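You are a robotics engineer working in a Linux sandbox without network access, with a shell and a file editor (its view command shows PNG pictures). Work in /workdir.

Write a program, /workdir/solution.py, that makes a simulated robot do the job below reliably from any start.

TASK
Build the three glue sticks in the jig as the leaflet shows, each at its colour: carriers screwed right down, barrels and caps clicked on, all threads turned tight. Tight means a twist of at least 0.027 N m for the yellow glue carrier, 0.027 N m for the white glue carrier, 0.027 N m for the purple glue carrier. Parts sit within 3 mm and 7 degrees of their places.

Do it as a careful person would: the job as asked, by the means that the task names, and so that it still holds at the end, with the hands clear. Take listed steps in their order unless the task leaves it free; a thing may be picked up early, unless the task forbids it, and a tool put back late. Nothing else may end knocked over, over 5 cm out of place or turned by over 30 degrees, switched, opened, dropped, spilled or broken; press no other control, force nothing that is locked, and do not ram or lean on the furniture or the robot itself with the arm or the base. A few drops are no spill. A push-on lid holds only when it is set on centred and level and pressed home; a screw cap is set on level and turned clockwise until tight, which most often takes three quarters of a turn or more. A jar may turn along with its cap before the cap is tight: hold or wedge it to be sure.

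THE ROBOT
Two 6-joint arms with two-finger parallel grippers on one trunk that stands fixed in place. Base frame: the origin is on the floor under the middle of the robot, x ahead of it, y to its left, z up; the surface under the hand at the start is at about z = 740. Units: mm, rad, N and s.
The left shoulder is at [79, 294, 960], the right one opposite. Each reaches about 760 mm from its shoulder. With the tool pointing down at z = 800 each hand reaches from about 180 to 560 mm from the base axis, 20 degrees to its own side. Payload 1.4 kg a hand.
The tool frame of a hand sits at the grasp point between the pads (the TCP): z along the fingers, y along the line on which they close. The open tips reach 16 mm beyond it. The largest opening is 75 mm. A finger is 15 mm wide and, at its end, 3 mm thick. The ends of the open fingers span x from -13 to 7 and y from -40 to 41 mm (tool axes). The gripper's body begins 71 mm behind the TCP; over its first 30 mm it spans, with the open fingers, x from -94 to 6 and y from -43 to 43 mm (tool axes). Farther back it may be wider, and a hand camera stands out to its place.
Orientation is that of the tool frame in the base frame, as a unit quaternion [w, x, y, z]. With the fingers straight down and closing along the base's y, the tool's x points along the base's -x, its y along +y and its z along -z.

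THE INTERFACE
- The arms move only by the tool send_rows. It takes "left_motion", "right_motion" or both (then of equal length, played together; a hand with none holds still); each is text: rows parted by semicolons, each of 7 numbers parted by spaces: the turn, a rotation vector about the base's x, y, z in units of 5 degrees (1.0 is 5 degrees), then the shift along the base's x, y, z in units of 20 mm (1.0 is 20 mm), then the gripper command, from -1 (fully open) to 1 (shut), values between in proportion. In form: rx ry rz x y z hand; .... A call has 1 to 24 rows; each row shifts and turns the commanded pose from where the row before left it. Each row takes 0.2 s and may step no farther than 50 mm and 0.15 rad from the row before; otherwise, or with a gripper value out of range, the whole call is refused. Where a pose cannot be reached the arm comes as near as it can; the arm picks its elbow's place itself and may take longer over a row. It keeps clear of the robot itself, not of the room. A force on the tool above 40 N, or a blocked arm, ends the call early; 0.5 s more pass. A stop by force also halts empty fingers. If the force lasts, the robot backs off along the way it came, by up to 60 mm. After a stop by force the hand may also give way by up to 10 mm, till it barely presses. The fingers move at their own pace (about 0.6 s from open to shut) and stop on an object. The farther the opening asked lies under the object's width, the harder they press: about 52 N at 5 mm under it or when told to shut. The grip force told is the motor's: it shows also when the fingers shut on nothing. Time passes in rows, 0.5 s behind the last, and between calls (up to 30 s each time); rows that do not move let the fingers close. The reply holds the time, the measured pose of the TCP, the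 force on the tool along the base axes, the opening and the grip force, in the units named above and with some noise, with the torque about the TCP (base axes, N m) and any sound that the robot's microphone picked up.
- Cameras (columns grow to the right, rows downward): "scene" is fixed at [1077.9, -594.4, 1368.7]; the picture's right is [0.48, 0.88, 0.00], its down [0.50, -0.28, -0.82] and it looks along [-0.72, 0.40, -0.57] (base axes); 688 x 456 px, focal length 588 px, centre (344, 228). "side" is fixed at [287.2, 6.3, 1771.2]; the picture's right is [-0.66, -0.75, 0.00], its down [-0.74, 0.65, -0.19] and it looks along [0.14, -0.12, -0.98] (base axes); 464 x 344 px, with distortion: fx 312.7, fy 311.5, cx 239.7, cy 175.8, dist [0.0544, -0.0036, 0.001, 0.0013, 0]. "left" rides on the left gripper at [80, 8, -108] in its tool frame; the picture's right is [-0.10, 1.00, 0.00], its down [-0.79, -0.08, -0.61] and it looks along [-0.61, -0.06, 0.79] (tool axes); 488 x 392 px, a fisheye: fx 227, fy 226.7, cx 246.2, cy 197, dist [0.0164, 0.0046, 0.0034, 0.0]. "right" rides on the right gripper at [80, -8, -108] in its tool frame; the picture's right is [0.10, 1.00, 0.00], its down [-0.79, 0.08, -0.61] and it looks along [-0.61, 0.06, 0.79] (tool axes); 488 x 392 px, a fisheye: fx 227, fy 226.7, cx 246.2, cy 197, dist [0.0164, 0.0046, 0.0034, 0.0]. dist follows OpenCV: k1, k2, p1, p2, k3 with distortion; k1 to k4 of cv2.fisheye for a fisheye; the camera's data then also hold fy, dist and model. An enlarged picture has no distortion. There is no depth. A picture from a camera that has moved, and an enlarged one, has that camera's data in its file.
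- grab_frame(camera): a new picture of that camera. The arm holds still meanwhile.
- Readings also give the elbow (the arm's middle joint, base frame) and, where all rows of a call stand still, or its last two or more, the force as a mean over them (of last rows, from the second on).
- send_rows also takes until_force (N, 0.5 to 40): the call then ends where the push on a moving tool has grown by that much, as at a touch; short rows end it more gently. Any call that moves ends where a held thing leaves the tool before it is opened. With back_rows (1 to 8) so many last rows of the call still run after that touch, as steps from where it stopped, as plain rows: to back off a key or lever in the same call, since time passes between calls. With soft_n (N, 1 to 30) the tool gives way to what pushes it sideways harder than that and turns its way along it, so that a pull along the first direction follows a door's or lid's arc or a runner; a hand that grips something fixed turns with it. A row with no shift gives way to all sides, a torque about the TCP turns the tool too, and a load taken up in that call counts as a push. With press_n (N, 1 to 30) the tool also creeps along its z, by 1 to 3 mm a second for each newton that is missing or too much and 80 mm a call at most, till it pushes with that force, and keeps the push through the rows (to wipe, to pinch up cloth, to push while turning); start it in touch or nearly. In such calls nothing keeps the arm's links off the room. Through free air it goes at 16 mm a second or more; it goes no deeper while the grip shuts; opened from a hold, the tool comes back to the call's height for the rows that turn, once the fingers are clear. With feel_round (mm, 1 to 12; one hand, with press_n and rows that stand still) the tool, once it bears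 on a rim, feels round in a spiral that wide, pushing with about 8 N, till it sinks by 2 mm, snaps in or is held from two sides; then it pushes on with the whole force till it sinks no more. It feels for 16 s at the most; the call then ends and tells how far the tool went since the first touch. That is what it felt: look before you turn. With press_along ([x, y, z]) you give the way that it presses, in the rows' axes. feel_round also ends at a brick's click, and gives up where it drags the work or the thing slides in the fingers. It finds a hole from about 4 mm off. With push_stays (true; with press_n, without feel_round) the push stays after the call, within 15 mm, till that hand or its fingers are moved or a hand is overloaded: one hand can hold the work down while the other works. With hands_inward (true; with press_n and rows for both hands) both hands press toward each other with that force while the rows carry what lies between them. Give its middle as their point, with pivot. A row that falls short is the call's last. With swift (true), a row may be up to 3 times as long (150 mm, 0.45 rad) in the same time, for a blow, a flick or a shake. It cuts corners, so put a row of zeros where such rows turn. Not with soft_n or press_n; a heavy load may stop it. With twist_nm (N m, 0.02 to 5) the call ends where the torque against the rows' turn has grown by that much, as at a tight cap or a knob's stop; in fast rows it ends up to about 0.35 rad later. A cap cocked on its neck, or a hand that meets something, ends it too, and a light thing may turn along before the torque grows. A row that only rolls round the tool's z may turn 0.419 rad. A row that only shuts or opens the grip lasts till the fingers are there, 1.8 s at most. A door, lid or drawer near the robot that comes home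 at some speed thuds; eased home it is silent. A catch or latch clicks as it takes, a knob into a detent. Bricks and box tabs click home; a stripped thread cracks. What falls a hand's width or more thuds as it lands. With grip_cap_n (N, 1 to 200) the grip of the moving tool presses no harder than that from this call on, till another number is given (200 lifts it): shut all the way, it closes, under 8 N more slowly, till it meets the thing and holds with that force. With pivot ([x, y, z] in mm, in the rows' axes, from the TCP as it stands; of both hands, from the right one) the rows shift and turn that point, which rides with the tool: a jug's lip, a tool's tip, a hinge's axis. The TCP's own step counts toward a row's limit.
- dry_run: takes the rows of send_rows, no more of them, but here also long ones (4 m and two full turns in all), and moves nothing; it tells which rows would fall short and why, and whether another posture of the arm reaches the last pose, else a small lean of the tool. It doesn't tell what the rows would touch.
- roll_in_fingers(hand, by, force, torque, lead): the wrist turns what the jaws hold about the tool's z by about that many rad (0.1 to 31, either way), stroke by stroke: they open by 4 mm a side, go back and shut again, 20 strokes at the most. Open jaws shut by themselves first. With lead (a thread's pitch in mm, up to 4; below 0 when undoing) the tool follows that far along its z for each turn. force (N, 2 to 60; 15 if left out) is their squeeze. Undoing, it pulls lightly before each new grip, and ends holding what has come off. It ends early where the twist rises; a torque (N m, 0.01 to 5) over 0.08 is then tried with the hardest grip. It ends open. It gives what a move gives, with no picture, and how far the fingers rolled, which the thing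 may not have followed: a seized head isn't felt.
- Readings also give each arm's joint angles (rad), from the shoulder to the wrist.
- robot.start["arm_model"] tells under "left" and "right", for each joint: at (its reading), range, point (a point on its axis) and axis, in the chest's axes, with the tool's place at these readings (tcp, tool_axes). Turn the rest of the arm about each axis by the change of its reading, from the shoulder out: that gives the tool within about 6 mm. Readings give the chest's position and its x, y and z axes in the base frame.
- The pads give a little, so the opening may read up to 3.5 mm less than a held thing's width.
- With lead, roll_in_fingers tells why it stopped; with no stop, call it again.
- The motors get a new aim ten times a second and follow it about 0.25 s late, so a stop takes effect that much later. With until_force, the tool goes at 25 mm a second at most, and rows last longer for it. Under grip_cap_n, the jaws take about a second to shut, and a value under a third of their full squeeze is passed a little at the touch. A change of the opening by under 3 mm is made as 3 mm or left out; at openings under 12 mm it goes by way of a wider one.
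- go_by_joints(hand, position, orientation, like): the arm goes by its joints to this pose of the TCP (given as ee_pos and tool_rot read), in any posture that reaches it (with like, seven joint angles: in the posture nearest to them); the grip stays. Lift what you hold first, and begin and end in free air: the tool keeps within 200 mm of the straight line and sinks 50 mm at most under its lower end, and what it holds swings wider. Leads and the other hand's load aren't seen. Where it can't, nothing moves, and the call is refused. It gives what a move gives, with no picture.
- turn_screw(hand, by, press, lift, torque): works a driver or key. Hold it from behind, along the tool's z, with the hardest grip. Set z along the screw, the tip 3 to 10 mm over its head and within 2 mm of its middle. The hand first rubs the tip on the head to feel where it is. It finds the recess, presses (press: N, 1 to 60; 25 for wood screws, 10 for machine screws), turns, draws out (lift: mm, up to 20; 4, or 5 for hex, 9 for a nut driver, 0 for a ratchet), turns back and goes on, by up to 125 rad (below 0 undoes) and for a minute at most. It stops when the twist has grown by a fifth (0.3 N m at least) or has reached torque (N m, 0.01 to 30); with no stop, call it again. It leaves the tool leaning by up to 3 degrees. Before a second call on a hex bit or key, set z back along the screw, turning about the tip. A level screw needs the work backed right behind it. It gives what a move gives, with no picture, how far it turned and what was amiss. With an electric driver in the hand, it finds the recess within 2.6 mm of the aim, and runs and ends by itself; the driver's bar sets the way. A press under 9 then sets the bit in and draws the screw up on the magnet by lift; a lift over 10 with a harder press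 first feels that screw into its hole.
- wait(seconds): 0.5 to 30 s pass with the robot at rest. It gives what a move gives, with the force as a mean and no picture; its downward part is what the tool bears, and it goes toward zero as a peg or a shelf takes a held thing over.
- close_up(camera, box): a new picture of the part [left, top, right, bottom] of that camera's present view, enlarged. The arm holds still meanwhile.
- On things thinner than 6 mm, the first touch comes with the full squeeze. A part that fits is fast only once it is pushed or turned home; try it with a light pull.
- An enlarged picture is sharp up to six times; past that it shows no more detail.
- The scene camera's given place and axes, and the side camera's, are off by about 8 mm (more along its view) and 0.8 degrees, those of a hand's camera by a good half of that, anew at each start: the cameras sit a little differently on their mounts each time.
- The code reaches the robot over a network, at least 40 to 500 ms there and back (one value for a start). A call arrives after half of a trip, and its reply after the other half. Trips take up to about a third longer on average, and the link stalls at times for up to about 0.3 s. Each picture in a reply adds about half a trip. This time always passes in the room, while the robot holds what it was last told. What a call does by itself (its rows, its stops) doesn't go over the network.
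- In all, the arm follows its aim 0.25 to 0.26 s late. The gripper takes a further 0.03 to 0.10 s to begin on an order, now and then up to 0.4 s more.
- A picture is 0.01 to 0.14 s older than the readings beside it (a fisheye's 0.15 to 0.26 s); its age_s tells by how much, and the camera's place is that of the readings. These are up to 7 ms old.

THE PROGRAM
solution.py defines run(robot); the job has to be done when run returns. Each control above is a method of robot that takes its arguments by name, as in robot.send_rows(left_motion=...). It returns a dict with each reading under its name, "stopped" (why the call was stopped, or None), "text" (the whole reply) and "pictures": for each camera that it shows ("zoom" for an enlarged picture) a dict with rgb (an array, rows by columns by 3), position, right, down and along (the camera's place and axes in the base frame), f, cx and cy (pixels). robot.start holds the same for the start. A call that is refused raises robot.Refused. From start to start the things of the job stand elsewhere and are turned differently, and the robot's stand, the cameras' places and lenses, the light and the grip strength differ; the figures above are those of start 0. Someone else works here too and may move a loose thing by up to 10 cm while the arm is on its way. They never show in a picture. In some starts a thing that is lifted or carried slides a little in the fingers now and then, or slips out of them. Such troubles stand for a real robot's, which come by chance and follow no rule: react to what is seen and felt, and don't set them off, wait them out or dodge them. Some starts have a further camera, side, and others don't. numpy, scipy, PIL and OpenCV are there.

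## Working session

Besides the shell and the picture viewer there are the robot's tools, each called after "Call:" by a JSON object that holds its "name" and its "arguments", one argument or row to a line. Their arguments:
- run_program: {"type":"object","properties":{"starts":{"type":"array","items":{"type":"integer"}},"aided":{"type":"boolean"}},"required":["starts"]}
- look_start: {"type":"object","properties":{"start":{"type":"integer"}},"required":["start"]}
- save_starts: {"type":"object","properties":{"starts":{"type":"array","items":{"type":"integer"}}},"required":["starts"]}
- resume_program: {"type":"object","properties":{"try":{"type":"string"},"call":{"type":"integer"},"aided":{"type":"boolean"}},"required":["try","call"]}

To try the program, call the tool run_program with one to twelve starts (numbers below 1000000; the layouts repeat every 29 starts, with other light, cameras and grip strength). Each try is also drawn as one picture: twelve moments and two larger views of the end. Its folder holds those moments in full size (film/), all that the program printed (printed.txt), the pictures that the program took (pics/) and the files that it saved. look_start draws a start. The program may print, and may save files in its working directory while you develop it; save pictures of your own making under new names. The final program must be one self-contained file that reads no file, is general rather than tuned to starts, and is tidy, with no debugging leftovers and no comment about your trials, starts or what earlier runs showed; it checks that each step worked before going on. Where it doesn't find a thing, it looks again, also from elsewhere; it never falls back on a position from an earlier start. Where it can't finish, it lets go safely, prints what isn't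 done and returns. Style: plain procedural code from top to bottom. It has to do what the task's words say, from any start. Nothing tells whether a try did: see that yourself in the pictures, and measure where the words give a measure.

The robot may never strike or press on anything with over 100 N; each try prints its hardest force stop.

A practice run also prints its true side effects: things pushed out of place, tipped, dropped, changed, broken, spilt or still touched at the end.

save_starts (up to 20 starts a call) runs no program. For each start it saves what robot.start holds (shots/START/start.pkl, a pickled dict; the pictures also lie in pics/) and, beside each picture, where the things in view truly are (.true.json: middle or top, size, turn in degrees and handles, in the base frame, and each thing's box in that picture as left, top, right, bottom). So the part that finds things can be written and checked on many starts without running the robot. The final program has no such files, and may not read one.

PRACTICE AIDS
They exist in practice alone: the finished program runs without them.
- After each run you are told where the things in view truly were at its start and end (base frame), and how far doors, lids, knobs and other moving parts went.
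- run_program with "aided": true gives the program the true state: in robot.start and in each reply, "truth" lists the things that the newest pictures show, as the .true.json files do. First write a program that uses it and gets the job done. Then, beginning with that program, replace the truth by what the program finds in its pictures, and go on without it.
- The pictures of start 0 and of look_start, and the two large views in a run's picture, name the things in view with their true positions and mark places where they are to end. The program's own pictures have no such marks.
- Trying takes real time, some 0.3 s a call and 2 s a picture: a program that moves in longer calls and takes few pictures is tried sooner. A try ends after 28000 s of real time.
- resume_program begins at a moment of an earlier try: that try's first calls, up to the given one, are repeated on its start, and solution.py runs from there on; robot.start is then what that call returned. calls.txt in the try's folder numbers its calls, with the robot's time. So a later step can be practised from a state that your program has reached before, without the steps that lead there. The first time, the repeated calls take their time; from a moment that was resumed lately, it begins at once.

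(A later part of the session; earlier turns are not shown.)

```bash
cd /workdir && cat src/c_vision.py src/d_jig.py
```

```text
# ---------------------------------------------------------------- edge models

def line(a, b, count=7):
    """Edge samples from a to b, each a point and a tangent."""
    a, b = np.array(a, float), np.array(b, float)
    share = np.arange(1, count + 1)[:, None] / (count + 1)
    return np.c_[a + share * (b - a), np.tile(unit(b - a), (count, 1))]


def polygon(corners, count=7):
    return np.vstack([line(corners[i - 1], corners[i], count) for i in range(len(corners))])


def circle(radius, z):
    a = np.linspace(0, 2 * np.pi, int(4 + 3 * radius), endpoint=False)
    return np.c_[radius * np.cos(a), radius * np.sin(a), 0 * a + z, -np.sin(a), np.cos(a), 0 * a]


def hexagon(half_flats, z, y=0.0):
    a, radius = np.arange(6) * 60 * DEG, half_flats / np.cos(30 * DEG)
    return np.c_[radius * np.cos(a), y + radius * np.sin(a), np.full(6, z)]


def jig_edges():
    near, far, half = LABEL
    edges = []
    for y in (-SOCKET_PITCH, 0, SOCKET_PITCH):
        edges += [polygon(hexagon(flats, SOCKET_DEPTH, y)) for flats in SOCKET_FLATS]
        edges.append(polygon([[near, y - half, 0], [near, y + half, 0], [far, y + half, 0], [far, y - half, 0]]))
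    return np.vstack(edges)


def finger_outlines(opening):
    return [(FINGER + [0, opening / 2, 0]) * [1, side, 1] for side in (-1, 1)]


def finger_edges(opening):
    return np.vstack([line(a, b, count) for outline in finger_outlines(opening)
                      for a, b, count in zip(outline, outline[1:], (16, 8, 4, 2, 12, 14))])


def part_edges(kind, eye):
    """A part's rims and its outline as seen from eye, in the part's own frame."""
    shape = SHAPES[kind]
    edges = [circle(radius, z) for radius, z in shape["rims"]]
    for (r0, z0), (r1, z1) in zip(shape["outline"], shape["outline"][1:]):
        if r0 == r1:
            spread = np.arccos(min(1.0, r0 / max(np.hypot(eye[0], eye[1]), 1e-6)))
            for a in np.arctan2(eye[1], eye[0]) + np.array([-spread, spread]):
                x, y = r0 * np.cos(a), r0 * np.sin(a)
                edges.append(line([x, y, z0], [x, y, z1], int(2 + (z1 - z0) / 2.2)))
    if "hexagon" in shape:
        low, high = hexagon(shape["hexagon"][0], 0), hexagon(*shape["hexagon"])
        edges += [polygon(low), polygon(high)] + [line(a, b) for a, b in zip(low, high)]
    return np.vstack(edges)


def within(kind, points, margin=-0.15):
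    """Which of the points, given in a part's frame, lie in the part grown by margin."""
    shape = SHAPES[kind]
    radii, heights = np.array(shape["outline"]).T
    x, y, z = np.moveaxis(points, -1, 0)
    found = (z > heights[0] - margin) & (z < heights[-1] + margin)
    found &= np.hypot(x, y) < np.interp(z, heights, radii) + margin
    if "hexagon" in shape:
        flats, top = shape["hexagon"]
        across = np.maximum(abs(y), abs(y) / 2 + abs(x) * np.cos(30 * DEG))
        found |= (z > -margin) & (z < top + margin) & (across < flats + margin)
    return found


def hidden(points, eye, kind, pose, margin=-0.15):
    """Which of the points a part at this pose hides from the eye."""
    R, p = pose
    start, way = (points - p) @ R, unit(eye - points) @ R
    found = abs(np.cross(start, way)[:, 2]) < 17.5 * np.hypot(way[:, 0], way[:, 1])
    reach = np.r_[np.arange(0.3, 6, 0.3), np.arange(6, 150, 1.0)]
    found[found] = within(kind, start[found, None] + reach[None, :, None] * way[found, None], margin).any(axis=1)
    return found


def behind_hand(pic, points):
    """Which of the points the fingers or the gripper's body hide."""
    R, p = pic["tool"]
    if "fingers" not in pic:
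        pic["fingers"] = np.zeros(pic["rgb"].shape[:2], np.uint8)
        for outline, side in zip(finger_outlines(pic["opening"]), (-1, 1)):
            root = outline[-1] + [[0, 6 * side, -27], [0, -22 * side, -27]]
            corners = project(pic, np.vstack([outline, root]) @ R.T + p).clip(-3000, 3000).astype(np.int32)
            cv2.fillPoly(pic["fingers"], [corners], 1)
            cv2.polylines(pic["fingers"], [corners], True, 1, 6)
    u, v = np.clip(project(pic, points), 0, np.array(pic["fingers"].shape[::-1]) - 1).astype(int).T
    local, eye = (points - p) @ R, (pic["position"] - p) @ R
    beside = abs(local[:, 1]) > pic["opening"] / 2
    return (beside & (pic["fingers"][v, u] > 0)) | (eye[0] - local[:, 0] > 1.85 * (local[:, 2] - eye[2]))


def visible_edges(pic, kind, pose, others=(), floor=-np.inf):
    """The edge samples of a part or of the jig, above floor, that neither it, the hand nor others hide."""
    R, p = pose
    eye = pic["position"]
    edges = jig_edges() if kind == "jig" else part_edges(kind, R.T @ (eye - p))
    points = edges[:, :3] @ R.T + p
    seen = ~behind_hand(pic, points) & (points[:, 2] > floor) & in_view(pic, project(pic, points), -150)
    if kind != "jig":
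        seen &= ~hidden(points, eye, kind, pose)
    for other, place in others:
        seen &= ~hidden(points, eye, other, place, 0.7)
    return edges[seen]


# ---------------------------------------------------------------- fitting models to pictures

def project(pic, points):
    d = np.asarray(points, float) - pic["position"]
    x, y, z = d @ pic["right"], d @ pic["down"], d @ pic["along"]
    if pic.get("model") == "fisheye":
        r = np.hypot(x, y) + 1e-9
        angle = np.arctan2(r, z)
        scale = angle * (1 + sum(k * angle ** (2 * i + 2) for i, k in enumerate(pic["dist"]))) / r
    else:
        scale = 1 / np.maximum(z, 1e-3)
    return np.stack([pic["cx"] + pic["f"] * x * scale, pic["cy"] + pic.get("fy", pic["f"]) * y * scale], -1)


def in_view(pic, uv, border=4):
    rows, columns = pic["rgb"].shape[:2]
    return (uv > border).all(-1) & (uv < [columns - border, rows - border]).all(-1)


def sample(image, uv):
    at = (uv - 0.5).astype(np.float32)
    return cv2.remap(image, at[..., 0], at[..., 1], cv2.INTER_CUBIC, borderMode=cv2.BORDER_REPLICATE)


def tones(pic):
    """The picture as brightness and two colour differences."""
    if "tones" not in pic:
        rgb = cv2.GaussianBlur(pic["rgb"].astype(np.float32), (0, 0), 0.7)
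        pic["tones"] = np.dstack([rgb.mean(2), 1.2 * (rgb[..., 0] - rgb[..., 1]), 1.2 * (rgb[..., 2] - rgb[..., 1])])
    return pic["tones"]


def edge_maps(pic):
    """For eight directions, how clearly an edge with that normal runs near each pixel."""
    if "edges" not in pic:
        soft = cv2.GaussianBlur(tones(pic), (0, 0), 0.8)
        level = cv2.blur(soft[..., 0], (15, 15))[..., None] + 25
        gx, gy = cv2.Sobel(soft, -1, 1, 0) / 4 / level, cv2.Sobel(soft, -1, 0, 1) / 4 / level
        slopes = [np.linalg.norm(gx * np.cos(a) + gy * np.sin(a), axis=2) for a in np.arange(8) * np.pi / 8]
        maps = [np.clip((slopes[i] - 1.5 * slopes[(i + 4) % 8] - 0.01) / 0.12, 0, 1) for i in range(8)]
        pic["edges"] = np.array([cv2.GaussianBlur(cv2.dilate(m, np.ones((3, 3))), (0, 0), 1.2) for m in maps])
        pic["edges"][:, [0, -1]] = pic["edges"][:, :, [0, -1]] = 0
    return pic["edges"]


def image_edges(pic, edges, pose):
    """Where edge samples fall in the picture, and their normals there."""
    points = edges[:, :3] @ pose[0].T + pose[1]
    uv = project(pic, points)
    tangent = unit(project(pic, points + 0.1 * edges[:, 3:] @ pose[0].T) - uv)
    return uv, tangent[:, ::-1] * [1, -1]


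def direction(normal):
    return np.round(np.arctan2(normal[:, 1], normal[:, 0]) / (np.pi / 8)).astype(int) % 8


def edge_scores(pic, edges, pose, shifts):
    """How well the edges lie on the picture's for each of many shifts of the pose."""
    maps, way = edge_maps(pic), direction(image_edges(pic, edges, pose)[1])
    uv = project(pic, (edges[:, :3] @ pose[0].T + pose[1])[None] + shifts[:, None])
    u, v = np.moveaxis(np.clip(uv, 0, np.array(maps.shape[:0:-1]) - 1).astype(int), -1, 0)
    return maps[way, v, u].mean(axis=1)


def nearest_edges(pic, uv, normal, reach):
    """How far along each normal the likeliest edge lies, and how clear it is."""
    steps = np.arange(-reach - 2, reach + 2.1)
    across = uv[:, None] + steps[None, :, None] * normal[:, None]
    along = normal[:, None, ::-1] * [-1, 1]
    profile = sum(sample(tones(pic), across + k * along) for k in (-2, 0, 2)) / 3
    slope = np.linalg.norm(profile[:, 2:] - profile[:, :-2], axis=2) / (profile[..., 0].mean(1)[:, None] + 25)
    before, here, after = slope[:, :-2], slope[:, 1:-1], slope[:, 2:]
    offset = steps[2:-2] + 0.5 * (before - after) / np.minimum(before - 2 * here + after, -1e-9)
    merit = np.sqrt(np.minimum(here, 0.25)) * np.exp(-0.5 * (steps[2:-2] / (0.7 * reach)) ** 2)
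    merit *= (here > before) & (here >= after) & (here > 0.035)
    best = np.arange(len(uv)), merit.argmax(axis=1)
    clear = np.minimum(here[best] / 0.12, 1) * (merit[best] > 0)
    return offset[best] * (clear > 0), clear


def fit(pic, edges_at, pose, free_mm=10.0, free_turn=0.1, reaches=(8, 6, 4, 3, 3)):
    """Move a pose till its edges lie on the picture's; gives the pose and the share that match."""
    R, p = pose
    prior = 1 / np.r_[np.broadcast_to(free_mm, 3), np.broadcast_to(free_turn, 3)] ** 2
    for reach in reaches:
        edges = edges_at((R, p))
        uv, normal = image_edges(pic, edges, (R, p))
        shown = in_view(pic, uv)
        if shown.sum() < 12:
            return pose, 0.0
        points, uv, normal = edges[shown, :3], uv[shown], normal[shown]
        offset, clear = nearest_edges(pic, uv, normal, reach)
        goal = uv + offset[:, None] * normal
        for step in range(4):
            lever = points @ R.T
            nudges = [0 * lever] + [0 * lever + e for e in np.eye(3)] + [np.cross(e, lever) for e in np.eye(3)]
            misses = ((project(pic, lever + p + 1e-3 * np.array(nudges)) - goal) * normal).sum(-1)
            miss, slopes = misses[0], (misses[1:] - misses[0]) / 1e-3
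            weighted = slopes * clear / (1 + (miss * (2 + 1.5 * step) / reach) ** 2) ** 2
            moved = np.r_[p - pose[1], turn_of(R @ pose[0].T)]
            change = -np.linalg.solve(weighted @ slopes.T + np.diag(prior), weighted @ miss + prior * moved)
            R, p = turn(change[3:]) @ R, p + change[:3]
    return (R, p), float(np.mean((clear > 0.3) & (abs(miss) < 1.2)))


def best_shift(pic, edges, pose, across):
    """The shift across the view, up to so many mm, that lays the edges best on the picture's."""
    maps = edge_maps(pic)
    uv, normal = image_edges(pic, edges, pose)
    gain = pic["f"] / ((edges[:, :3] @ pose[0].T + pose[1] - pic["position"]) @ pic["along"])
    step = 3 / gain.mean()
    span = np.arange(-np.ceil(across / step), np.ceil(across / step) + 1) * step
    u, v = (np.clip(uv[:, i, None] + gain[:, None] * span, 0, maps.shape[2 - i] - 1).astype(int) for i in (0, 1))
    scores = maps[direction(normal)[:, None, None], v[:, :, None], u[:, None, :]].mean(axis=0)
    row, column = np.unravel_index(scores.argmax(), scores.shape)
    return scores.max(), shifted(pose, span[column] * pic["right"] + span[row] * pic["down"])


def locate(pic, edges_at, poses, across, deep, free_turn, tries=3):
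    """Search round each of the poses, fit the likeliest finds and give the best with its match."""
    finds = []
    for pose in poses:
        edges, ray = edges_at(pose), pose[1] - pic["position"]
        count = 1 + 2 * int(np.ceil(deep / (0.025 * np.linalg.norm(ray))))
        if len(edges) >= 12:
            finds += [best_shift(pic, edges[::1 + len(edges) // 120], shifted(pose, depth * unit(ray)), across)
                      for depth in np.linspace(-deep, deep, count)]
    finds.sort(key=lambda find: -find[0])
    fits = [fit(pic, edges_at, pose, 10.0, free_turn) for _, pose in finds[:tries]]
    return max(fits, key=lambda result: result[1], default=(poses[0], 0.0))


# ---------------------------------------------------------------- the jig, and calibration on it

def plane_grid(x_range, y_range, z, step):
    x, y = np.meshgrid(np.arange(*x_range, step), np.arange(*y_range, step), indexing="ij")
    return np.dstack([x, y, np.full(x.shape, z)])


def hues(rgb):
    """Red and blue against green, on a log scale."""
    logs = np.log(np.maximum(rgb.astype(np.float32), 0) + 8)
    return logs[..., 0] - logs[..., 1], logs[..., 2] - logs[..., 1]


def blue_plate(pic):
    """Where a wide picture shows the jig's blue plate."""
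    grid = plane_grid((280, 720), (-560, 220), JIG_Z, 4.0)
    uv = project(pic, grid)
    red, blue = hues(sample(pic["rgb"], uv))
    bluish = np.clip(np.minimum(blue + 0.05, -red - 0.05), 0, 0.15) * in_view(pic, uv)
    score = sum(weight * cv2.blur(bluish, size, borderType=cv2.BORDER_CONSTANT)
                for weight, size in ((1, (56, 17)), (-1, (66, 33))))
    return grid[np.unravel_index(score.argmax(), score.shape)]


def viewpoint(arm, point, swing=0.0, tilt=20 * DEG, away=130.0):
    """A reachable pose from which the camera sees the point below the fingertips."""
    for extra in range(0, 300, 20):
        R = tool_axes(heading(arm, point) + swing, min(tilt + extra / 400, 50 * DEG))
        pose = R, point - R @ [15, 0, away + extra]
        if pose[1][2] > VIEW_Z and reachable(arm, pose):
            break
    return pose


def calibrate_mount(arm):
    """Find how the camera sits on the hand from where it sees the fingers."""
    for width in (60, 45, 70, 35):
        set_grip(arm, width)
        send(arm, [STILL] * 2)
        tool = tool_pose(arm)
        pic = close_picture(arm, tool[1] - 8 * tool[0][:, 2], 50)
        edges = finger_edges(arm.opening)
        seen, match = locate(pic, lambda _: edges, [pic["tool"]], 14, 18, 0.004)
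        if match > 0.7:
            arm.mount = compose(inverse(seen), camera_pose(pic))
            print("mount", arm.side, match, arm.mount[1] - arm.mount_given[1])  #dbg
            return True
    return False


def sight_jig(arm, guess, across):
    """The jig's pose as a close picture from here shows it, with the picture; or None."""
    pic = close_picture(arm, guess[1], 125)
    spread = 4 * DEG if across > 20 else 0.0
    poses = [(turn([a, 0, b]) @ guess[0], guess[1])
             for a in {-spread, 0, spread} for b in {k * spread for k in range(-3, 4)}]
    deep = 0.004 * across * np.linalg.norm(guess[1] - pic["position"])
    pose, match = locate(pic, lambda at: visible_edges(pic, "jig", at), poses, across, deep, 0.1, 5)
    pose, match = fit(pic, lambda at: visible_edges(pic, "jig", at), pose)
    return (pic, pose) if match > 0.7 else None


def fit_offsets(arm, sightings):
    """The joints' offsets that make all sightings show one level jig; gives that jig's pose."""
    def misses(x):
        found = [compose(correction(arm, joints, x[:6]), pose) for joints, pose in sightings]
        errors = [np.r_[p - x[6:9], 300 * turn_of(R @ turn(x[9] * UP).T)] for R, p in found]
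        return np.r_[np.concatenate(errors), x[:6] / 0.04, (x[8] - JIG_Z) / 2]

    start = np.r_[arm.offsets, sightings[0][1][1], 0]
    result = least_squares(misses, start, loss="soft_l1", x_scale=[0.003] * 6 + [1, 1, 1, 0.003])
    arm.offsets = result.x[:6]
    print("offsets", arm.side, np.degrees(arm.offsets), result.x[6:9], np.degrees(result.x[9]), result.fun[:-7].std())  #dbg
    return upright(result.x[6:9], result.x[9])


def calibrate(arm, first_look):
    """Look at the jig from several sides and learn the arm's offsets. Gives the jig's pose, or None."""
    sightings, jig = [], None
    for shift in ([0, 0, 0], [0, -70, 20], [-40, 70, 30], [30, 0, -30]):
        move(arm, viewpoint(arm, first_look + shift, away=230))
        if arm.mount is arm.mount_given and not calibrate_mount(arm):
            continue
        found = sight_jig(arm, upright(blue_plate(still_picture(arm))), 25)
        if found:
            break
    else:
        return None
    for swing, aside, tilt, away in ((25, -50, 30, 150), (-25, -50, 10, 140), (0, 0, 35, 170), (-25, 50, 25, 140),
                                     (25, 50, 10, 150), (0, 0, 0, 140), (None,) * 4):
        if found:
            pic, pose = found
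            sightings.append((arm.joints, compose(compose(arm.read, inverse(pic["tool"])), pose)))
            jig = fit_offsets(arm, sightings)
        if swing is not None:
            move(arm, viewpoint(arm, jig[1] + [0, aside, 0], swing * DEG, tilt * DEG, away))
            found = sight_jig(arm, jig, 16)
    return jig if len(sightings) >= 3 else None
```

```bash
cd /workdir && cat src/e_parts.py src/f_grasp.py
```

```text
# ---------------------------------------------------------------- finding the parts

def colour_at(pic, points):
    """The colour that most of these points show, or None."""
    uv = project(pic, points)
    uv = uv[in_view(pic, uv) & ~behind_hand(pic, points)]
    if len(uv) < 8:
        return None
    red, blue = hues(sample(pic["rgb"], uv[None])[0])
    yellow, purple = (blue < -0.36) & (red > 0), (blue > 0.08) & (red + blue > 0.3)
    shares = dict(yellow=yellow.mean(), purple=purple.mean(), white=(~yellow & ~purple & (red > -0.14)).mean())
    colour = max(shares, key=shares.get)
    return colour if shares[colour] > 0.55 else None


def colour_of(pic, kind, pose):
    body = 17.0 if kind == "knob" else height_of(kind)
    points = np.vstack([circle(0.7 * radius_of(kind), share * body)[:, :3] for share in (0.35, 0.6, 0.85)])
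    return colour_at(pic, points @ pose[0].T + pose[1])


def read_labels(arm, jig):
    """Each colour's socket as its place along the jig, from the labels; or None."""
    near, far, half = LABEL
    label = plane_grid((near + 3, far - 2), (3 - half, half - 2), 0.0, 2.0).reshape(-1, 3)
    for swing in (0, 25, -25):
        move(arm, viewpoint(arm, jig[1], swing * DEG, away=170))
        found = sight_jig(arm, jig, 16)
        if found:
            pic, (R, p) = found
            places = {colour_at(pic, (label + [0, y, 0]) @ R.T + p): y for y in (-SOCKET_PITCH, 0.0, SOCKET_PITCH)}
            if set(places) == set(COLOURS):
                return places
    return None


def socket_of(cell, colour, height=0.0):
    return compose(cell.jig, upright([0, cell.sockets[colour], height]))


def stacked(cell):
    """The parts built so far, each as (kind, pose)."""
    return [(kind, socket_of(cell, colour, REST[kind])) for colour in COLOURS for kind in cell.built[colour]]


def ways_to_rest(kind, fallen):
    """Groups of orientations in which to look for a part: standing, or also lying with its top either way."""
    groups = [[turn(yaw * UP) for yaw in np.arange(0, 60 if kind == "knob" else 1, 15) * DEG]]
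    side = turn([0, 90 * DEG, 0]) @ turn(30 * DEG * UP)
    return groups + [[turn((yaw + end) * DEG * UP) @ side for yaw in range(0, 180, 6)] for end in (0, 180) if fallen]


def free_turn(kind, pose, lean):
    """How freely a fit may turn a resting part about the base's axes."""
    return [lean, lean, 1e-4 if stands(pose) and kind != "knob" else 0.2]


def scan(pic, kind, poses, half):
    """Where parts seem to rest in one of these poses, shifted by up to half; each as (weight, pose)."""
    def edges_at(pose):
        return visible_edges(pic, kind, pose)

    grid = plane_grid((-half, half), (-half, half), 0.0, 2.0)
    scores = []
    for R, p in poses:
        edges = part_edges(kind, R.T @ (pic["position"] - p))
        edges = edges[~hidden(edges[:, :3] @ R.T + p, pic["position"], kind, (R, p))]
        scores.append([edge_scores(pic, edges[::1 + len(edges) // 70], (R, p), row) for row in grid])
    which, scores = np.argmax(scores, axis=0), np.max(scores, axis=0)
    finds = []
    for _ in range(5):
        at = np.unravel_index(scores.argmax(), scores.shape)
        if scores[at] < 0.4:
            break
        guess = shifted(poses[which[at]], grid[at])
        pose, match = fit(pic, edges_at, guess, [5, 5, 1.5], free_turn(kind, guess, 0.01), (6, 4, 3))
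        shown = in_view(pic, image_edges(pic, edges_at(pose), pose)[0])
        rests = abs(pose[1][2] - guess[1][2]) < 14 and abs(lean_of(pose[0]) - lean_of(guess[0])) < 6 * DEG
        if match > 0.55 and shown.mean() > 0.8 and rests:
            finds.append(((match - 0.45) * shown.sum(), pose))
        scores[np.linalg.norm(grid - grid[at], axis=2) < 22] = 0
    return finds


def in_line(eye, kind, pose, point):
    """Whether the line of sight to a point passes through a part."""
    axis = pose[1] + np.linspace(0, height_of(kind), 12)[:, None] * pose[0][:, 2]
    return np.linalg.norm(np.cross(axis - eye, unit(point - eye)), axis=1).min() < radius_of(kind)


def look_round(cell, arm, centres, half):
    """Note where loose parts stand in the squares round these centres. Gives those that were seen."""
    wanted = {(kind, colour) for kind in KINDS for colour in COLOURS if kind not in cell.built[colour]}
    finds = []
    for centre in centres:
        centre = np.r_[centre[:2], (TABLE_Z + TRAY_Z) / 2]
        pic = close_picture(arm, centre + 25 * UP, half + 25)
        note("scan", "-", pic, centre, half)  #dbg
        for kind in {kind for kind, _ in wanted}:
            for group in ways_to_rest(kind, any((kind, colour) in cell.missed & wanted for colour in COLOURS)):
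                found = scan(pic, kind, [resting(kind, R, centre) for R in group], half)
                finds += [(weight, kind, colour_of(pic, kind, pose), pose) for weight, pose in found]
    seen, taken = set(), stacked(cell)
    for weight, kind, colour, pose in sorted(finds, key=lambda find: -find[0]):
        middle = pose[1] + min(height_of(kind) / 2, 15) * pose[0][:, 2]
        near = min(distance(cell.right, middle), distance(cell.left, middle)) < 660
        if (kind, colour) in wanted - seen and near and not any(in_line(pic["position"], *part, middle) for part in taken):
            known = cell.loose.get((kind, colour))
            if known is None or np.linalg.norm(known[1] - pose[1]) < 25 or weight > cell.weights[kind, colour] * 0.8:
                cell.loose[kind, colour], cell.weights[kind, colour] = pose, weight
                seen.add((kind, colour))
                taken.append((kind, pose))
    print("seen", arm.side, [(k, c, int(cell.weights[k, c]), cell.loose[k, c][1].round().tolist() + ([] if stands(cell.loose[k, c]) else [round(np.degrees(bearing_of(cell.loose[k, c])))])) for k, c in sorted(seen)])  #dbg
    return seen


def take_turn(cell, arm):
    """Clear the other arm out of this one's way."""
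    park(cell.left if arm is cell.right else cell.right)


def survey(cell, centre):
    """Look from above over the table round a point."""
    arm, centre = cell.right, np.r_[centre[:2], TRAY_Z]
    take_turn(cell, arm)
    arm.width = 75
    travel(arm, viewpoint(arm, centre, tilt=12 * DEG, away=280), VIEW_Z)
    return look_round(cell, arm, centre + plane_grid((-120, 121), (-120, 121), 0.0, 120.0).reshape(-1, 3), 75)


def search(cell, kind, colour):
    """Look for a part, standing or lying, where it was last, by its like, and then all over the work place."""
    cell.missed.add((kind, colour))
    alike = [pose[1] for (other, _), pose in cell.loose.items() if other == kind]
    first = [cell.last_seen[kind, colour]] if (kind, colour) in cell.last_seen else alike[:1]
    sides = (1, -1) if KINDS.index(kind) < 3 else (-1, 1)
    rest = [cell.jig[1] + [x, side * y, 0] for side in sides for x, y in ((0, 270), (-90, 330), (70, 330), (-60, 60))]
    return any((kind, colour) in survey(cell, centre) for centre in first + rest)


def gauge(arm, kind, guess, across):
    """A resting part's pose from a close picture, or None."""
    pic = close_picture(arm, middle_of(kind, guess), max(height_of(kind) / 2, 16) + across + 6)
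    pose, match = locate(pic, lambda at: visible_edges(pic, kind, at), [guess], across, 10, free_turn(kind, guess, 0.008), 4)
    note("gauge", kind, pic, pose, match)  #dbg
    print("gauge", kind, show(pose), "%.2f" % match)  #dbg
    return pose if match > 0.5 else None


# ---------------------------------------------------------------- taking and carrying

def grasp_pose(foot, yaw, tilt, tip):
    """The tool with its pads over a point, and the fingers' lowest corner tip mm higher than it."""
    R = tool_axes(yaw, tilt)
    return R, foot + UP * (tip + 4 * np.cos(tilt) + 5.3 * abs(np.sin(tilt))) - 12 * R[:, 2]


def grasp_of(kind, part, yaw, tilt):
    """The tool round a standing or lying part, at about this yaw."""
    if stands(part):
        square = wrap(yaw_of(part[0]) - yaw, 60 * DEG) if kind == "knob" else 0.0
        return grasp_pose(part[1], yaw + square, tilt, TIP[kind])
    along = 16.0 if kind == "knob" else 0.6 * height_of(kind)
    under = part[1] + along * part[0][:, 2] - radius_of(kind) * UP
    return grasp_pose(under, yaw + wrap(bearing_of(part) - yaw, 180 * DEG), tilt, radius_of(kind) - 8.5)


def open_width(kind):
    return 2 * radius_of(kind) + 22


def obstacles(cell, kind, colour):
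    """Every known part but this one and its own stack."""
    own = socket_of(cell, colour)[1]
    loose = [(other, pose) for (other, tone), pose in cell.loose.items() if (other, tone) != (kind, colour)]
    return loose + [(other, pose) for other, pose in stacked(cell) if np.hypot(*(pose[1] - own)[:2]) > 20]


def is_clear(tool, width, parts):
    """Whether the gripper's body and its camera keep off the table, and they and the fingers off these parts."""
    corners = [[[-94, y, -71], [6, y, -71], [60, y / 3, -112], [98, y / 2, -108]] for y in (-43, 43)]
    body = np.vstack(corners + [[80, 0, -92], [95, 0, -95]]) @ tool[0].T + tool[1]
    fingers = [line(a, b, 4)[:, :3] for outline in finger_outlines(width) for a, b in zip(outline, outline[1:])]
    points = np.vstack([body, np.vstack(fingers) @ tool[0].T + tool[1]])
    for kind, (R, foot) in parts:
        x, y, z = ((points - foot) @ R).T
        if (np.maximum(np.hypot(x, y) - radius_of(kind), abs(z - height_of(kind) / 2) - height_of(kind) / 2) < 5).any():
            return False
    return body[:, 2].min() > TABLE_Z + 12


def stance(arm, kind, pose, tilt, rise, keyed, parts):
    """A yaw at which the hand can hold a part at this pose and rise mm above it, with the elbow's bend; or None."""
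    ahead = heading(arm, pose[1])
    if keyed:
        offsets = wrap(yaw_of(pose[0]) - ahead, 60 * DEG) + np.array([0, 60, -60]) * DEG
    else:
        offsets = np.arange(-75, 76, 15) * DEG
    for offset in sorted(offsets, key=abs):
        tool = grasp_pose(pose[1], ahead + offset, tilt, TIP[kind])
        if is_clear(tool, open_width(kind), parts):
            bend = min(elbow_bend(arm, shifted(tool, z * UP)) for z in (0, rise))
            if bend > MIN_ELBOW:
                return SimpleNamespace(yaw=ahead + offset, bend=bend)
    return None


def plan_move(cell, arm, kind, colour, goal, into_jig):
    """How the arm takes a part and holds it at the goal, with a well bent elbow and little tilt; or None."""
    parts, keyed, jobs = obstacles(cell, kind, colour), kind == "knob", []
    rise = ENTRY[kind] - REST[kind] + 14 if into_jig else 15
    for tilt in TILTS:
        there = stance(arm, kind, goal, tilt, rise, keyed and into_jig, parts)
        here = there and stance(arm, kind, cell.loose[kind, colour], tilt, 25, keyed, parts)
        if here:
            bend = min(here.bend + 0.1, there.bend, STEADY_ELBOW)
            jobs.append(SimpleNamespace(cell=cell, arm=arm, kind=kind, colour=colour, yaw=here.yaw, tilt=tilt,
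                                        goal=goal, goal_yaw=there.yaw, goal_tilt=tilt, into_jig=into_jig,
                                        place=upright(ENTRY[kind] * UP), ease=bend - 1.2 * tilt ** 2,
                                        strained=here.bend < min(there.bend, EASY_ELBOW) or tilt > 32 * DEG))
            jobs[-1].bends = here.bend, there.bend  #dbg
            if bend == STEADY_ELBOW:
                break
    return max(jobs, key=lambda job: job.ease, default=None)


def free_spots(cell, kind, colour):
    """Places to stand a part, where one stood before or in front of the jig; the handiest first."""
    others = [pose[1] for _, pose in obstacles(cell, kind, colour)]
    loose = [pose[1] for pose in cell.loose.values() if stands(pose)]
    table = [compose(cell.jig, upright([-100, y, TABLE_Z - JIG_Z]))[1] for y in (-40, 0, 40)]
    spots = [spot for spot in table if all(np.hypot(*(spot - p)[:2]) > 115 for p in loose + cell.vacated)]
    spots += [spot for spot in cell.vacated if all(np.hypot(*(spot - p)[:2]) > 55 for p in others)]
    return sorted(spots, key=lambda spot: max(distance(cell.right, spot) + 60, distance(cell.left, spot)))


def plan_fetch(cell, kind, colour):
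    """The right hand takes the part to the jig; one that is too far the left hand brings nearer first."""
    direct = plan_move(cell, cell.right, kind, colour, socket_of(cell, colour, REST[kind]), True)
    far = distance(cell.right, cell.loose[kind, colour][1])
    if direct is None or direct.strained:
        for spot in free_spots(cell, kind, colour):
            relay = distance(cell.right, spot) < far - 30 and plan_move(cell, cell.left, kind, colour, upright(spot), False)
            if relay and (direct is None or relay.ease > direct.ease):
                return relay
    return direct


def plan_righting(cell, kind, colour):
    """How a hand stands a lying part up by a quarter turn of its wrist, or else lays it handier; or None."""
    part, parts = cell.loose[kind, colour], obstacles(cell, kind, colour)

    def usable(arm, tool):
        poses = tool, raised_to(tool, clear_level(cell) + 20)
        return is_clear(tool, open_width(kind), parts) and all(reachable(arm, pose) for pose in poses)

    for swing, tilt, goal_tilt, handiest in RIGHTINGS:
        yaw = bearing_of(part) + swing
        tool = grasp_of(kind, part, yaw, tilt)
        held = compose(inverse(tool), part)
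        offsets = sorted(np.arange(-120, 121, 15) * DEG, key=lambda offset: abs(abs(offset) - handiest))
        arms = [arm for arm in (cell.right, cell.left) if usable(arm, tool)]
        for arm, offset, spot in product(arms, offsets, free_spots(cell, kind, colour)):
            goal_yaw = heading(arm, spot) + offset
            goal = resting(kind, tool_axes(goal_yaw, goal_tilt) @ held[0], spot)
            if usable(arm, compose(goal, inverse(held))):
                return SimpleNamespace(cell=cell, arm=arm, kind=kind, colour=colour, yaw=yaw, tilt=tilt,
                                       goal=goal, goal_yaw=goal_yaw, goal_tilt=goal_tilt, into_jig=False)
    return None


def clear_level(cell):
    """The height above everything that stands on the table, with room for a part that slides in the fingers."""
    tops = [pose[1][2] + height_of(kind) for kind, pose in stacked(cell)]
    return max([TRAY_Z + height_of("barrel")] + tops) + HEADROOM


def forget(cell, kind, colour):
    cell.last_seen[kind, colour] = cell.loose.pop((kind, colour))[1]


def holding(job):
    return -4 < job.arm.opening - 2 * radius_of(job.kind) < 5


def close_on(job, part, yaw):
    """Come down round a part under the camera's eye and grip it. Tells whether it is held."""
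    arm, kind = job.arm, job.kind
    above = max(height_of(kind) - TIP[kind] + 10, 24)
    for rise, across in ((above, 9), (9, 5), (0, None)):
        tool = shifted(grasp_of(kind, part, yaw, job.tilt), rise * UP)
        move(arm, drawn_in(arm, tool), step_mm=6 + rise / 2)
        part = gauge(arm, kind, part, across) if across else part
        if part is None:
            return False
    R, p = compose(inverse(tool_pose(arm)), part)
    job.held = aligned(R, unit(R[:, 2] * [1, 0, 1])), p * [1, 0, 1]
    set_grip(arm, 0, grip_cap_n=SQUEEZE[kind])
    send(arm, [STILL] * 2)
    print("gripped", kind, job.colour, "held", show(job.held), "y", p[1], "opening", arm.opening)  #dbg
    return holding(job)


def take(job):
    """Look at the part and its neighbours from above, and grip it if it is still where it was."""
    cell, arm, key = job.cell, job.arm, (job.kind, job.colour)
    take_turn(cell, arm)
    expected, level = cell.loose[key], clear_level(cell) + 10
    tool = grasp_of(job.kind, expected, job.yaw, job.tilt)
    arm.width = open_width(job.kind)
    travel(arm, drawn_in(arm, raised_to(tool, level), EASY_ELBOW), level)
    if key not in look_round(cell, arm, [middle_of(job.kind, expected)], 70):
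        print("!! gone", key)  #dbg
        forget(cell, *key)
        return False
    part = cell.loose[key]
    moved = np.linalg.norm(part[1] - expected[1]) > 25 or part[0][:, 2] @ expected[0][:, 2] < 0.95
    if moved or not is_clear(grasp_of(job.kind, part, job.yaw, job.tilt), arm.width - 8, obstacles(cell, *key)):
        return False
    job.origin, gripped = part, close_on(job, part, job.yaw)
    forget(cell, *key)
    if stands(part):
        cell.vacated.append(part[1])
    if not gripped:
        print("!! not gripped")  #dbg
        set_grip(arm, open_width(job.kind))
    return gripped


def held_pose(job, pic, floor=-np.inf):
    """Find anew how the part sits in the fingers. Gives its pose in the room, or None."""
    def edges_at(pose):
        return visible_edges(pic, job.kind, pose, floor=floor)

    guess, sideways = compose(pic["tool"], job.held), pic["tool"][0][:, 1]
    pose, match = locate(pic, edges_at, [guess], 2, 1, 0.01, 2)
    if match < 0.7 or np.linalg.norm(pose[1] - guess[1]) > 2:
        poses = [compose(pic["tool"], compose((turn([0, swing, 0]), np.zeros(3)), compose(job.held, upright(-slide * UP))))
                 for swing in np.arange(-4, 5) * 5 * DEG for slide in (0, 16)]
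        other, better = locate(pic, edges_at, poses, 12, 8, 0.05, 5)
        if better > match + 0.05 and abs((other[1] - guess[1]) @ sideways) < 1.5:
            pose, match = other, better
    note("held", job.kind, pic, pose, match)  #dbg
    job.match = match  #dbg
    if match < 0.4:
        return None
    job.held = compose(inverse(pic["tool"]), pose)
    return pose


def tool_for(job, goal, axes):
    """The tool's pose, about in these axes, that holds the part on the goal's foot and axis."""
    return compose((aligned(axes @ job.held[0], goal[0][:, 2]), goal[1]), inverse(job.held))


def see_held(job):
    """Look how the part sits in the fingers. Tells whether it is held and seen."""
    middle = middle_of(job.kind, compose(tool_pose(job.arm), job.held)) - 6 * UP
    radius = max(height_of(job.kind) / 2, 16) + 20
    seen = holding(job) and held_pose(job, close_picture(job.arm, middle, radius)) is not None
    print("lifted", show(job.held), seen and "%.2f" % job.match)  #dbg
    return seen


def carry(job, goal, axes, height):
    """Bring the part so high over a goal, with a look at it before it comes down. Tells whether it is still held."""
    arm = job.arm
    over = tool_for(job, raised_to(goal, clear_level(job.cell)), axes)
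    for _ in range(2):
        if travel(arm, drawn_in(arm, over, EASY_ELBOW), over[1][2]):
            break
    see_held(job)
    if holding(job) and not move(arm, tool_for(job, shifted(goal, height * UP), axes), step_mm=15):
        send(arm, [STILL] * 4)
    return holding(job)


def let_go(job):
    set_grip(job.arm, open_width(job.kind) - 8)
    nudge(job.arm, 10 * UP)


def back_off(arm):
    nudge(arm, 10 * UP - 24 * arm.read[0][:, 2], 12)


def set_down(job, goal, axes):
    """Carry the part to a goal, lower it till the table or the tray takes it, and let go."""
    arm = job.arm
    if not carry(job, goal, axes, 14):
        return note_loss(job)
    nudge(arm, -6 * UP, 3)
    unloaded = arm.force[2]
    for _ in range(10):
        nudge(arm, -2 * UP)
        if arm.force[2] > unloaded + 2.5:
            break
    nudge(arm, 2 * UP)
    R, p = part = compose(tool_pose(arm), job.held)
    print("set down", p, "goal", goal[1], "lean %.1f" % np.degrees(lean_of(R)), "steps", _, "force", unloaded, arm.force)  #dbg
    job.cell.loose[job.kind, job.colour] = aligned(R) if stands(part) else R, p
    let_go(job)
    back_off(arm)


def note_loss(job):
    """Open the empty hand, and note where the part left it."""
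    print("!! lost", job.kind, job.colour, tool_pose(job.arm)[1], job.arm.opening)  #dbg
    job.cell.last_seen[job.kind, job.colour] = tool_pose(job.arm)[1]
    set_grip(job.arm, open_width(job.kind))


def put_back(job):
    """Draw the held part off its stick and stand it where it was taken."""
    print("!! put back", job.kind, job.colour)  #dbg
    foot = compose(tool_pose(job.arm), job.held)[1]
    nudge(job.arm, max(socket_of(job.cell, job.colour, ENTRY[job.kind] + 10)[1][2] - foot[2], 0) * UP)
    set_down(job, job.origin, tool_axes(job.yaw, job.tilt))
```

```bash
cd /workdir && cat src/g_build.py
```

```text
# ---------------------------------------------------------------- fitting the parts

def stack_picture(job, height):
    """A picture of a socket and a part so high over it, with the jig found anew in it; or None."""
    cell, top = job.cell, height + min(height_of(job.kind), 70)
    pic = close_picture(job.arm, socket_of(cell, job.colour, top / 2 - 8)[1], top / 2 + 26)
    edges = visible_edges(pic, "jig", cell.jig, stacked(cell) + [(job.kind, socket_of(cell, job.colour, height))])
    guess = upright(cell.jig[1], yaw_of(cell.jig[0]))
    jig, match = locate(pic, lambda _: edges, [guess], 7, 7, 0.005)
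    if match < 0.82:
        wider = locate(pic, lambda _: edges, [guess, cell.surveyed_jig], 16, 16, 0.005, 7)
        jig, match = max((jig, match), wider, key=lambda find: find[1])
    note("stack", "jig", pic, jig, match)  #dbg
    job.jig_match = match  #dbg
    if match < 0.6:
        return None
    cell.jig = jig
    return pic


def sight(job):
    """See where the held part is, counted from its socket. Tells whether it could."""
    cell = job.cell
    height = compose(tool_pose(job.arm), job.held)[1][2] - socket_of(cell, job.colour)[1][2]
    pic = stack_picture(job, height) if holding(job) else None
    part = pic and held_pose(job, pic, socket_of(cell, job.colour, SOCKET_DEPTH)[1][2] - 0.3)
    if part:
        job.place = compose(inverse(socket_of(cell, job.colour)), part)
        print("  sight", job.place[1], "lean", np.degrees(job.place[0][:2, 2]), "yaw %.1f" % np.degrees(wrap(yaw_of(job.place[0]), 60 * DEG)), "m %.2f %.2f" % (job.jig_match, job.match), "held", job.held[1], "F", job.arm.force)  #dbg
    return bool(part)


def steer(job, point):
    """Step the held part from where it was seen to a point over its socket, upright and in line with it."""
    R = job.place[0] if lean_of(job.place[0]) < 0.8 * DEG else aligned(job.place[0])
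    if job.kind == "knob":
        R = turn(-wrap(yaw_of(R), 60 * DEG) * UP) @ R
    socket = socket_of(job.cell, job.colour)
    now, goal = (compose(socket, compose(part, inverse(job.held))) for part in (job.place, (R, np.array(point))))
    send(job.arm, rows_between(now, goal, 4, 0.04) + [STILL] * 2)
    return sight(job)


def wiggle(job):
    """Circle a little, so that a part that is caught on an edge finds its way."""
    spin = 2 * DEG if job.kind == "knob" else 0.0
    poses = [upright([0, 0, 0])]
    poses += [upright([r * np.cos(a), r * np.sin(a), 0], spin * np.sin(1.5 * a))
              for r, a in zip(np.linspace(1, 3.5, 16), np.arange(16) * np.pi / 4)]
    send(job.arm, [rows_between(a, b, 10, 1)[0] for a, b in zip(poses, poses[1:] + poses[:1])] + [STILL] * 2)
    return sight(job)


def line_up(job, aside):
    """Glide down to just over the part's entry, with every step toward the socket's axis."""
    entry, close = ENTRY[job.kind], 0.35 if job.kind in ("knob", "cap") else 0.9
    if job.place[1][2] < entry + 1 and not steer(job, [*job.place[1][:2], entry + 9]):
        return False
    for attempt in range(4):
        for gap in (9, 5.5, 2.5):
            if (gap == 9 or job.place[1][2] > entry + gap + 1) and not steer(job, [*aside, entry + gap]):
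                return False
        if np.linalg.norm(job.place[1][:2] - aside) < close * (1.3 + attempt / 2):
            break
    return True


def slide_to(job, point):
    """Lower the held part to a point; if it stays short, step again and wiggle. Tells whether it is still seen."""
    for attempt in range(3):
        if job.place[1][2] < point[2] + 2.2:
            break
        blocked = attempt == 2 or attempt == 1 and job.arm.force[2] > 3
        if not (wiggle(job) if blocked else steer(job, point)):
            return False
        if blocked:
            break
    return True


def slide_down(job):
    """Slide the held part down by its stages; where it catches, lift it and try again."""
    stages = STAGES[job.kind]
    for aside in ([0, 0], [0, 0], [0.7, 0], [-0.7, 0], [0, 0.6], [0, -0.6], [1.5, 0], [-1.5, 0]):
        if not sight(job):
            return False
        started = job.place[1][2] < stages[0] + 2.2 and np.hypot(*job.place[1][:2]) < 4
        if not started and not line_up(job, aside):
            return False
        for stage in stages:
            if not slide_to(job, [*aside, stage]):
                return False
            if job.place[1][2] > stage + 2.2:
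                print("caught", job.kind, job.place[1])  #dbg
                nudge(job.arm, (job.place[1][2] - stage + 5) * UP)
                break
        else:
            return True
    return False


def pushing(arm, pose, lever, force):
    """The aim at which the soft joints push straight down from a pose with this force, lever mm from the tool."""
    joints = solve_joints(arm, pose)[0]
    reached, slopes = forward(arm, joints)
    torques = slopes.T @ np.r_[-force * UP, np.cross(lever, -force * UP)]
    return compose(compose(forward(arm, joints + torques / JOINT_STIFFNESS)[0], inverse(reached)), pose)


def press_home(job):
    """Push harder and harder, keeping the stick upright. Tells whether the part snapped or took the hardest push."""
    arm, unloaded_jig = job.arm, job.cell.jig
    arm.aim = anchor = arm.read
    arm.heard, home = "", False
    lever = arm.read[0] @ job.held[1]

    def aim_for(force):
        return pushing(arm, (anchor[0], np.r_[anchor[1][:2], arm.read[1][2]]), lever, force)

    for force in range(3, 46, 3):
        anchor = shifted(anchor, -0.5 * (job.place[1] + 25 * job.place[0][:, 2]) * [1, 1, 0])
        ran = follow(arm, [aim_for(force)], 4, 0.03, 4)
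        home = "snap" in arm.heard or arm.force[2] > HARDEST_PUSH or not ran and force > 25
        if home or not ran or not sight(job) or np.hypot(*job.place[1][:2]) > 8:
            break
    print("pressed", force, arm.force[2], arm.heard)  #dbg
    if not ran:
        force = arm.force[2]
        arm.aim = aim_for(force)
    for share in (0.5, 0.1, 0, 0):
        follow(arm, [aim_for(share * force)], 4, 0.03)
    job.cell.jig = unloaded_jig
    return home


def stack_height(job, expected):
    """How high the free part stands on its socket's axis, or None if it is not there."""
    kind = job.kind
    pic = stack_picture(job, expected)
    if pic is None:
        return None
    socket = socket_of(job.cell, job.colour)
    heights = np.arange(REST[kind] - 2, max(expected + 8, STAGES[kind][-1] + 3), 2.0)
    pose, match = locate(pic, lambda at: visible_edges(pic, kind, at, floor=socket[1][2] + SOCKET_DEPTH),
                         [shifted(socket, height * UP) for height in heights], 1, 0, 0.01, 5)
    R, p = compose(inverse(socket), pose)
    note("free", kind, pic, pose, match)  #dbg
    print("  free", kind, p, "lean", np.degrees(R[:2, 2]), "m %.2f %.2f" % (job.jig_match, match))  #dbg
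    return p[2] if match > 0.45 and np.hypot(*p[:2]) < 3 and lean_of(R) < 5 * DEG else None


def check_height(job):
    """Let go and see how high the part stands, from farther off too if it is not at its end; None if it is gone."""
    let_go(job)
    height = stack_height(job, job.place[1][2])
    if not at_end(job, height):
        back_off(job.arm)
        height = stack_height(job, job.place[1][2]) or height
    return height


def at_end(job, height):
    return height is not None and abs(height - REST[job.kind]) < 1.2


def plan_stroke(job):
    """The longest clockwise stroke that the hand can make round the socket, with a well bent elbow if it can."""
    arm, parts, axis = job.arm, obstacles(job.cell, job.kind, job.colour), socket_of(job.cell, job.colour)[1]
    feet = [axis + height * UP for height in (REST["carrier"], STAGES["carrier"][-1] + 3)]
    best = job.tilt, [job.goal_yaw] * 3
    for elbow, enough in ((STEADY_ELBOW, 10), (MIN_ELBOW, 0)):
        for tilt in TILTS[:-1]:
            yaws = []
            for yaw in heading(arm, axis) + np.arange(64, -65, -8) * DEG:
                tools = [grasp_pose(foot, yaw, tilt, TIP["carrier"]) for foot in feet]
                free = is_clear(tools[0], 38, parts) and all(reachable(arm, tool, elbow) for tool in tools)
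                yaws = yaws + [yaw] if free else []
                best = max(best, (tilt, yaws), key=lambda stroke: len(stroke[1]))
            if len(best[1]) > 13:
                break
        if len(best[1]) >= enough:
            break
    tilt, yaws = best
    print("strokes", np.degrees(tilt), np.degrees([yaws[0], yaws[-1]]))  #dbg
    return SimpleNamespace(tilt=tilt, yaws=np.array(yaws), axis=axis, trims=np.zeros((len(yaws), 3)),
                           marks=[1, len(yaws) // 2, len(yaws) - 1])


def stroke_pose(stroke, step, foot):
    return grasp_pose(foot, stroke.yaws[step], stroke.tilt, TIP["carrier"] - 0.5)


def swing(arm, stroke, steps, heights, step_turn, force=0.0):
    """Lead the hand through these steps of the stroke, each for a carrier at its height, bearing down on it."""
    poses = [as_read(arm, stroke_pose(stroke, step, stroke.axis + heights[step] * UP)) for step in steps]
    aims = [shifted(pushing(arm, pose, 12 * pose[0][:, 2], force), trim) for pose, trim in zip(poses, stroke.trims[steps])]
    return follow(arm, aims, 8, step_turn)


def stroke_miss(job, stroke, step, height):
    """How far the hand is from its place at this step, by the jig as it was last seen."""
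    foot = compose(tool_pose(job.arm), inverse(stroke_pose(stroke, step, np.zeros(3))))[1]
    return foot - socket_of(job.cell, job.colour, height)[1]


def make_stroke(job, stroke, height, gripping):
    """Turn the carrier by one stroke; or rehearse it with open fingers and trim its path by what the camera sees."""
    heights = np.maximum(height - THREAD_PITCH * (stroke.yaws[1] - stroke.yaws) / (2 * np.pi), REST["carrier"])
    if gripping:
        set_grip(job.arm, 0, grip_cap_n=9)
    for start, end, share in zip(stroke.marks, stroke.marks[1:], np.eye(3)[1:]):
        swing(job.arm, stroke, range(start + 1, end + 1), heights, 0.075, 2.0 * gripping)
        if not gripping and stack_picture(job, height):
            miss = stroke_miss(job, stroke, end, heights[end])
            print("  rehearse", end, miss)  #dbg
            stroke.trims -= np.outer(np.interp(range(len(heights)), stroke.marks, share), miss)
        elif PROBE and stack_picture(job, height): print("  gripped", end, stroke_miss(job, stroke, end, heights[end]), job.arm.force, [(t['centre'], t['tilt']) for t in job.arm.robot.reply.get('truth', []) if t['name'] == job.colour + ' twist knob'])  #dbg
    set_grip(job.arm, 38)
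    return heights[-1] if gripping else height


def screw_down(job):
    """Turn the carrier down stroke by stroke, and on at the bottom till it slips in a light grip."""
    arm, stroke, height = job.arm, plan_stroke(job), min(job.place[1][2], STAGES["carrier"][-1] + 2)
    step, sweep = abs(stroke.yaws - job.goal_yaw).argmin(), stroke.yaws[1] - stroke.yaws[-1]
    turned = past_bottom = 0.0
    rehearsals, top = 0, height
    set_grip(arm, 38)
    arm.aim = arm.read
    for count in range(70):
        swing(arm, stroke, [*range(step, -1, -1), 1], np.full(len(stroke.yaws), height), 0.149)
        aimed, height, step = height, stack_height(job, height), stroke.marks[-1]
        if height is None or turned > 720 * DEG and top - height < 2:
            return False
        miss = stroke_miss(job, stroke, 1, aimed)
        print("  start", miss)  #dbg
        stroke.trims -= 0.8 * miss
        ready = np.linalg.norm(miss + (aimed - height) * UP) < 1.5 + 0.5 * rehearsals
        if count == 0 or not ready:
            rehearsals += 1
            make_stroke(job, stroke, height, False)
            continue
        turned, past_bottom = turned + sweep, past_bottom + sweep * (height < REST["carrier"] + 1.2)
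        height = make_stroke(job, stroke, height, True)
        job.place = upright(height * UP)
        if past_bottom > 150 * DEG:
            return True
    return False


def grip_again(job, height):
    """Grip the part where it stands so high on its stick. Tells whether it is held."""
    print("!! grip again", job.kind, job.colour, height)  #dbg
    set_grip(job.arm, open_width(job.kind))
    return close_on(job, socket_of(job.cell, job.colour, height), job.goal_yaw)


def fetch(cell, kind, colour):
    """Bring a part over its socket in the right hand. Gives that job, or None."""
    for _ in range(8):
        if (kind, colour) not in cell.loose and not search(cell, kind, colour):
            return None
        job = (plan_fetch if stands(cell.loose[kind, colour]) else plan_righting)(cell, kind, colour)
        if job is None:
            print("!! no plan")  #dbg
            return None
        print("== plan", kind, colour, job.arm.side, np.degrees([job.tilt, job.yaw, job.goal_yaw, job.goal_tilt]), job.goal[1], "t", job.arm.robot.last["time_s"])  #dbg
        if not take(job):
            continue
        nudge(job.arm, 20 * UP, 7)
        seen, axes = see_held(job), tool_axes(job.goal_yaw, job.goal_tilt)
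        if not holding(job):
            note_loss(job)
        elif not seen:
            print("!! unseen in hand")  #dbg
            set_down(job, job.origin, tool_axes(job.yaw, job.tilt))
        elif not job.into_jig:
            set_down(job, job.goal, axes)
        elif carry(job, job.goal, axes, ENTRY[kind] - REST[kind] + 14):
            return job
        else:
            note_loss(job)
    return None


def install(cell, kind, colour):
    """Fetch a part and fit it, with a fresh grip after each failure. Tells whether it sits fast at its end."""
    job = None
    for attempt in range(5):
        job = job or fetch(cell, kind, colour)
        if job is None:
            return False
        down = slide_down(job)
        if not down and holding(job):
            job = put_back(job)
            continue
        if kind == "carrier":
            fast = screw_down(job)
        else:
            fast = kind in ("knob", "core") or down and press_home(job)
        height = check_height(job)
        print("INSTALLED", kind, colour, fast, height)  #dbg
        if height is None:
            job = note_loss(job)
        elif fast and at_end(job, height):
            return True
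        elif attempt == 4 or not grip_again(job, height):
            set_grip(job.arm, open_width(kind))
            break
    return False


# ---------------------------------------------------------------- the job

def set_up(robot, right, left):
    """Calibrate both arms on the jig, read its labels and survey both sides of it. Gives the cell, or None."""
    park(left)
    jig = calibrate(right, blue_plate(robot.start["pictures"]["scene"]))
    sockets = jig and read_labels(right, jig)
    if not sockets:
        return None
    cell = SimpleNamespace(right=right, left=left, jig=jig, surveyed_jig=jig, sockets=sockets, loose={}, weights={},
                           last_seen={}, missed=set(), vacated=[], built={colour: [] for colour in COLOURS})
    take_turn(cell, left)
    jig_from_left = calibrate(left, jig[1])
    if jig_from_left:
        left.frame = compose(jig, inverse(jig_from_left))
    for side in (-1, 1):
        survey(cell, jig[1] + [-20, 280 * side, 0])
    return cell


def build(cell):
    """Do the leaflet's steps in their order, within each step the nearest part first."""
    for step, kind in enumerate(KINDS):
        for colour in sorted(COLOURS, key=lambda c: distance(cell.right, cell.loose.get((kind, c), cell.jig)[1])):
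            if len(cell.built[colour]) == step:
                checkpoint(kind + "_" + colour, cell)  #dbg
                if install(cell, kind, colour):
                    cell.built[colour].append(kind)


def run(robot):
    right, left = make_arm(robot, "right"), make_arm(robot, "left")
    cell = set_up(robot, right, left)
    if cell:
        build(cell)
        build(cell)
    park(left)
    park(right)
    for colour in COLOURS:
        missing = [kind for kind in KINDS if not cell or kind not in cell.built[colour]]
        if missing:
            print("Not done on the %s stick: %s." % (colour, ", ".join(missing)))
```

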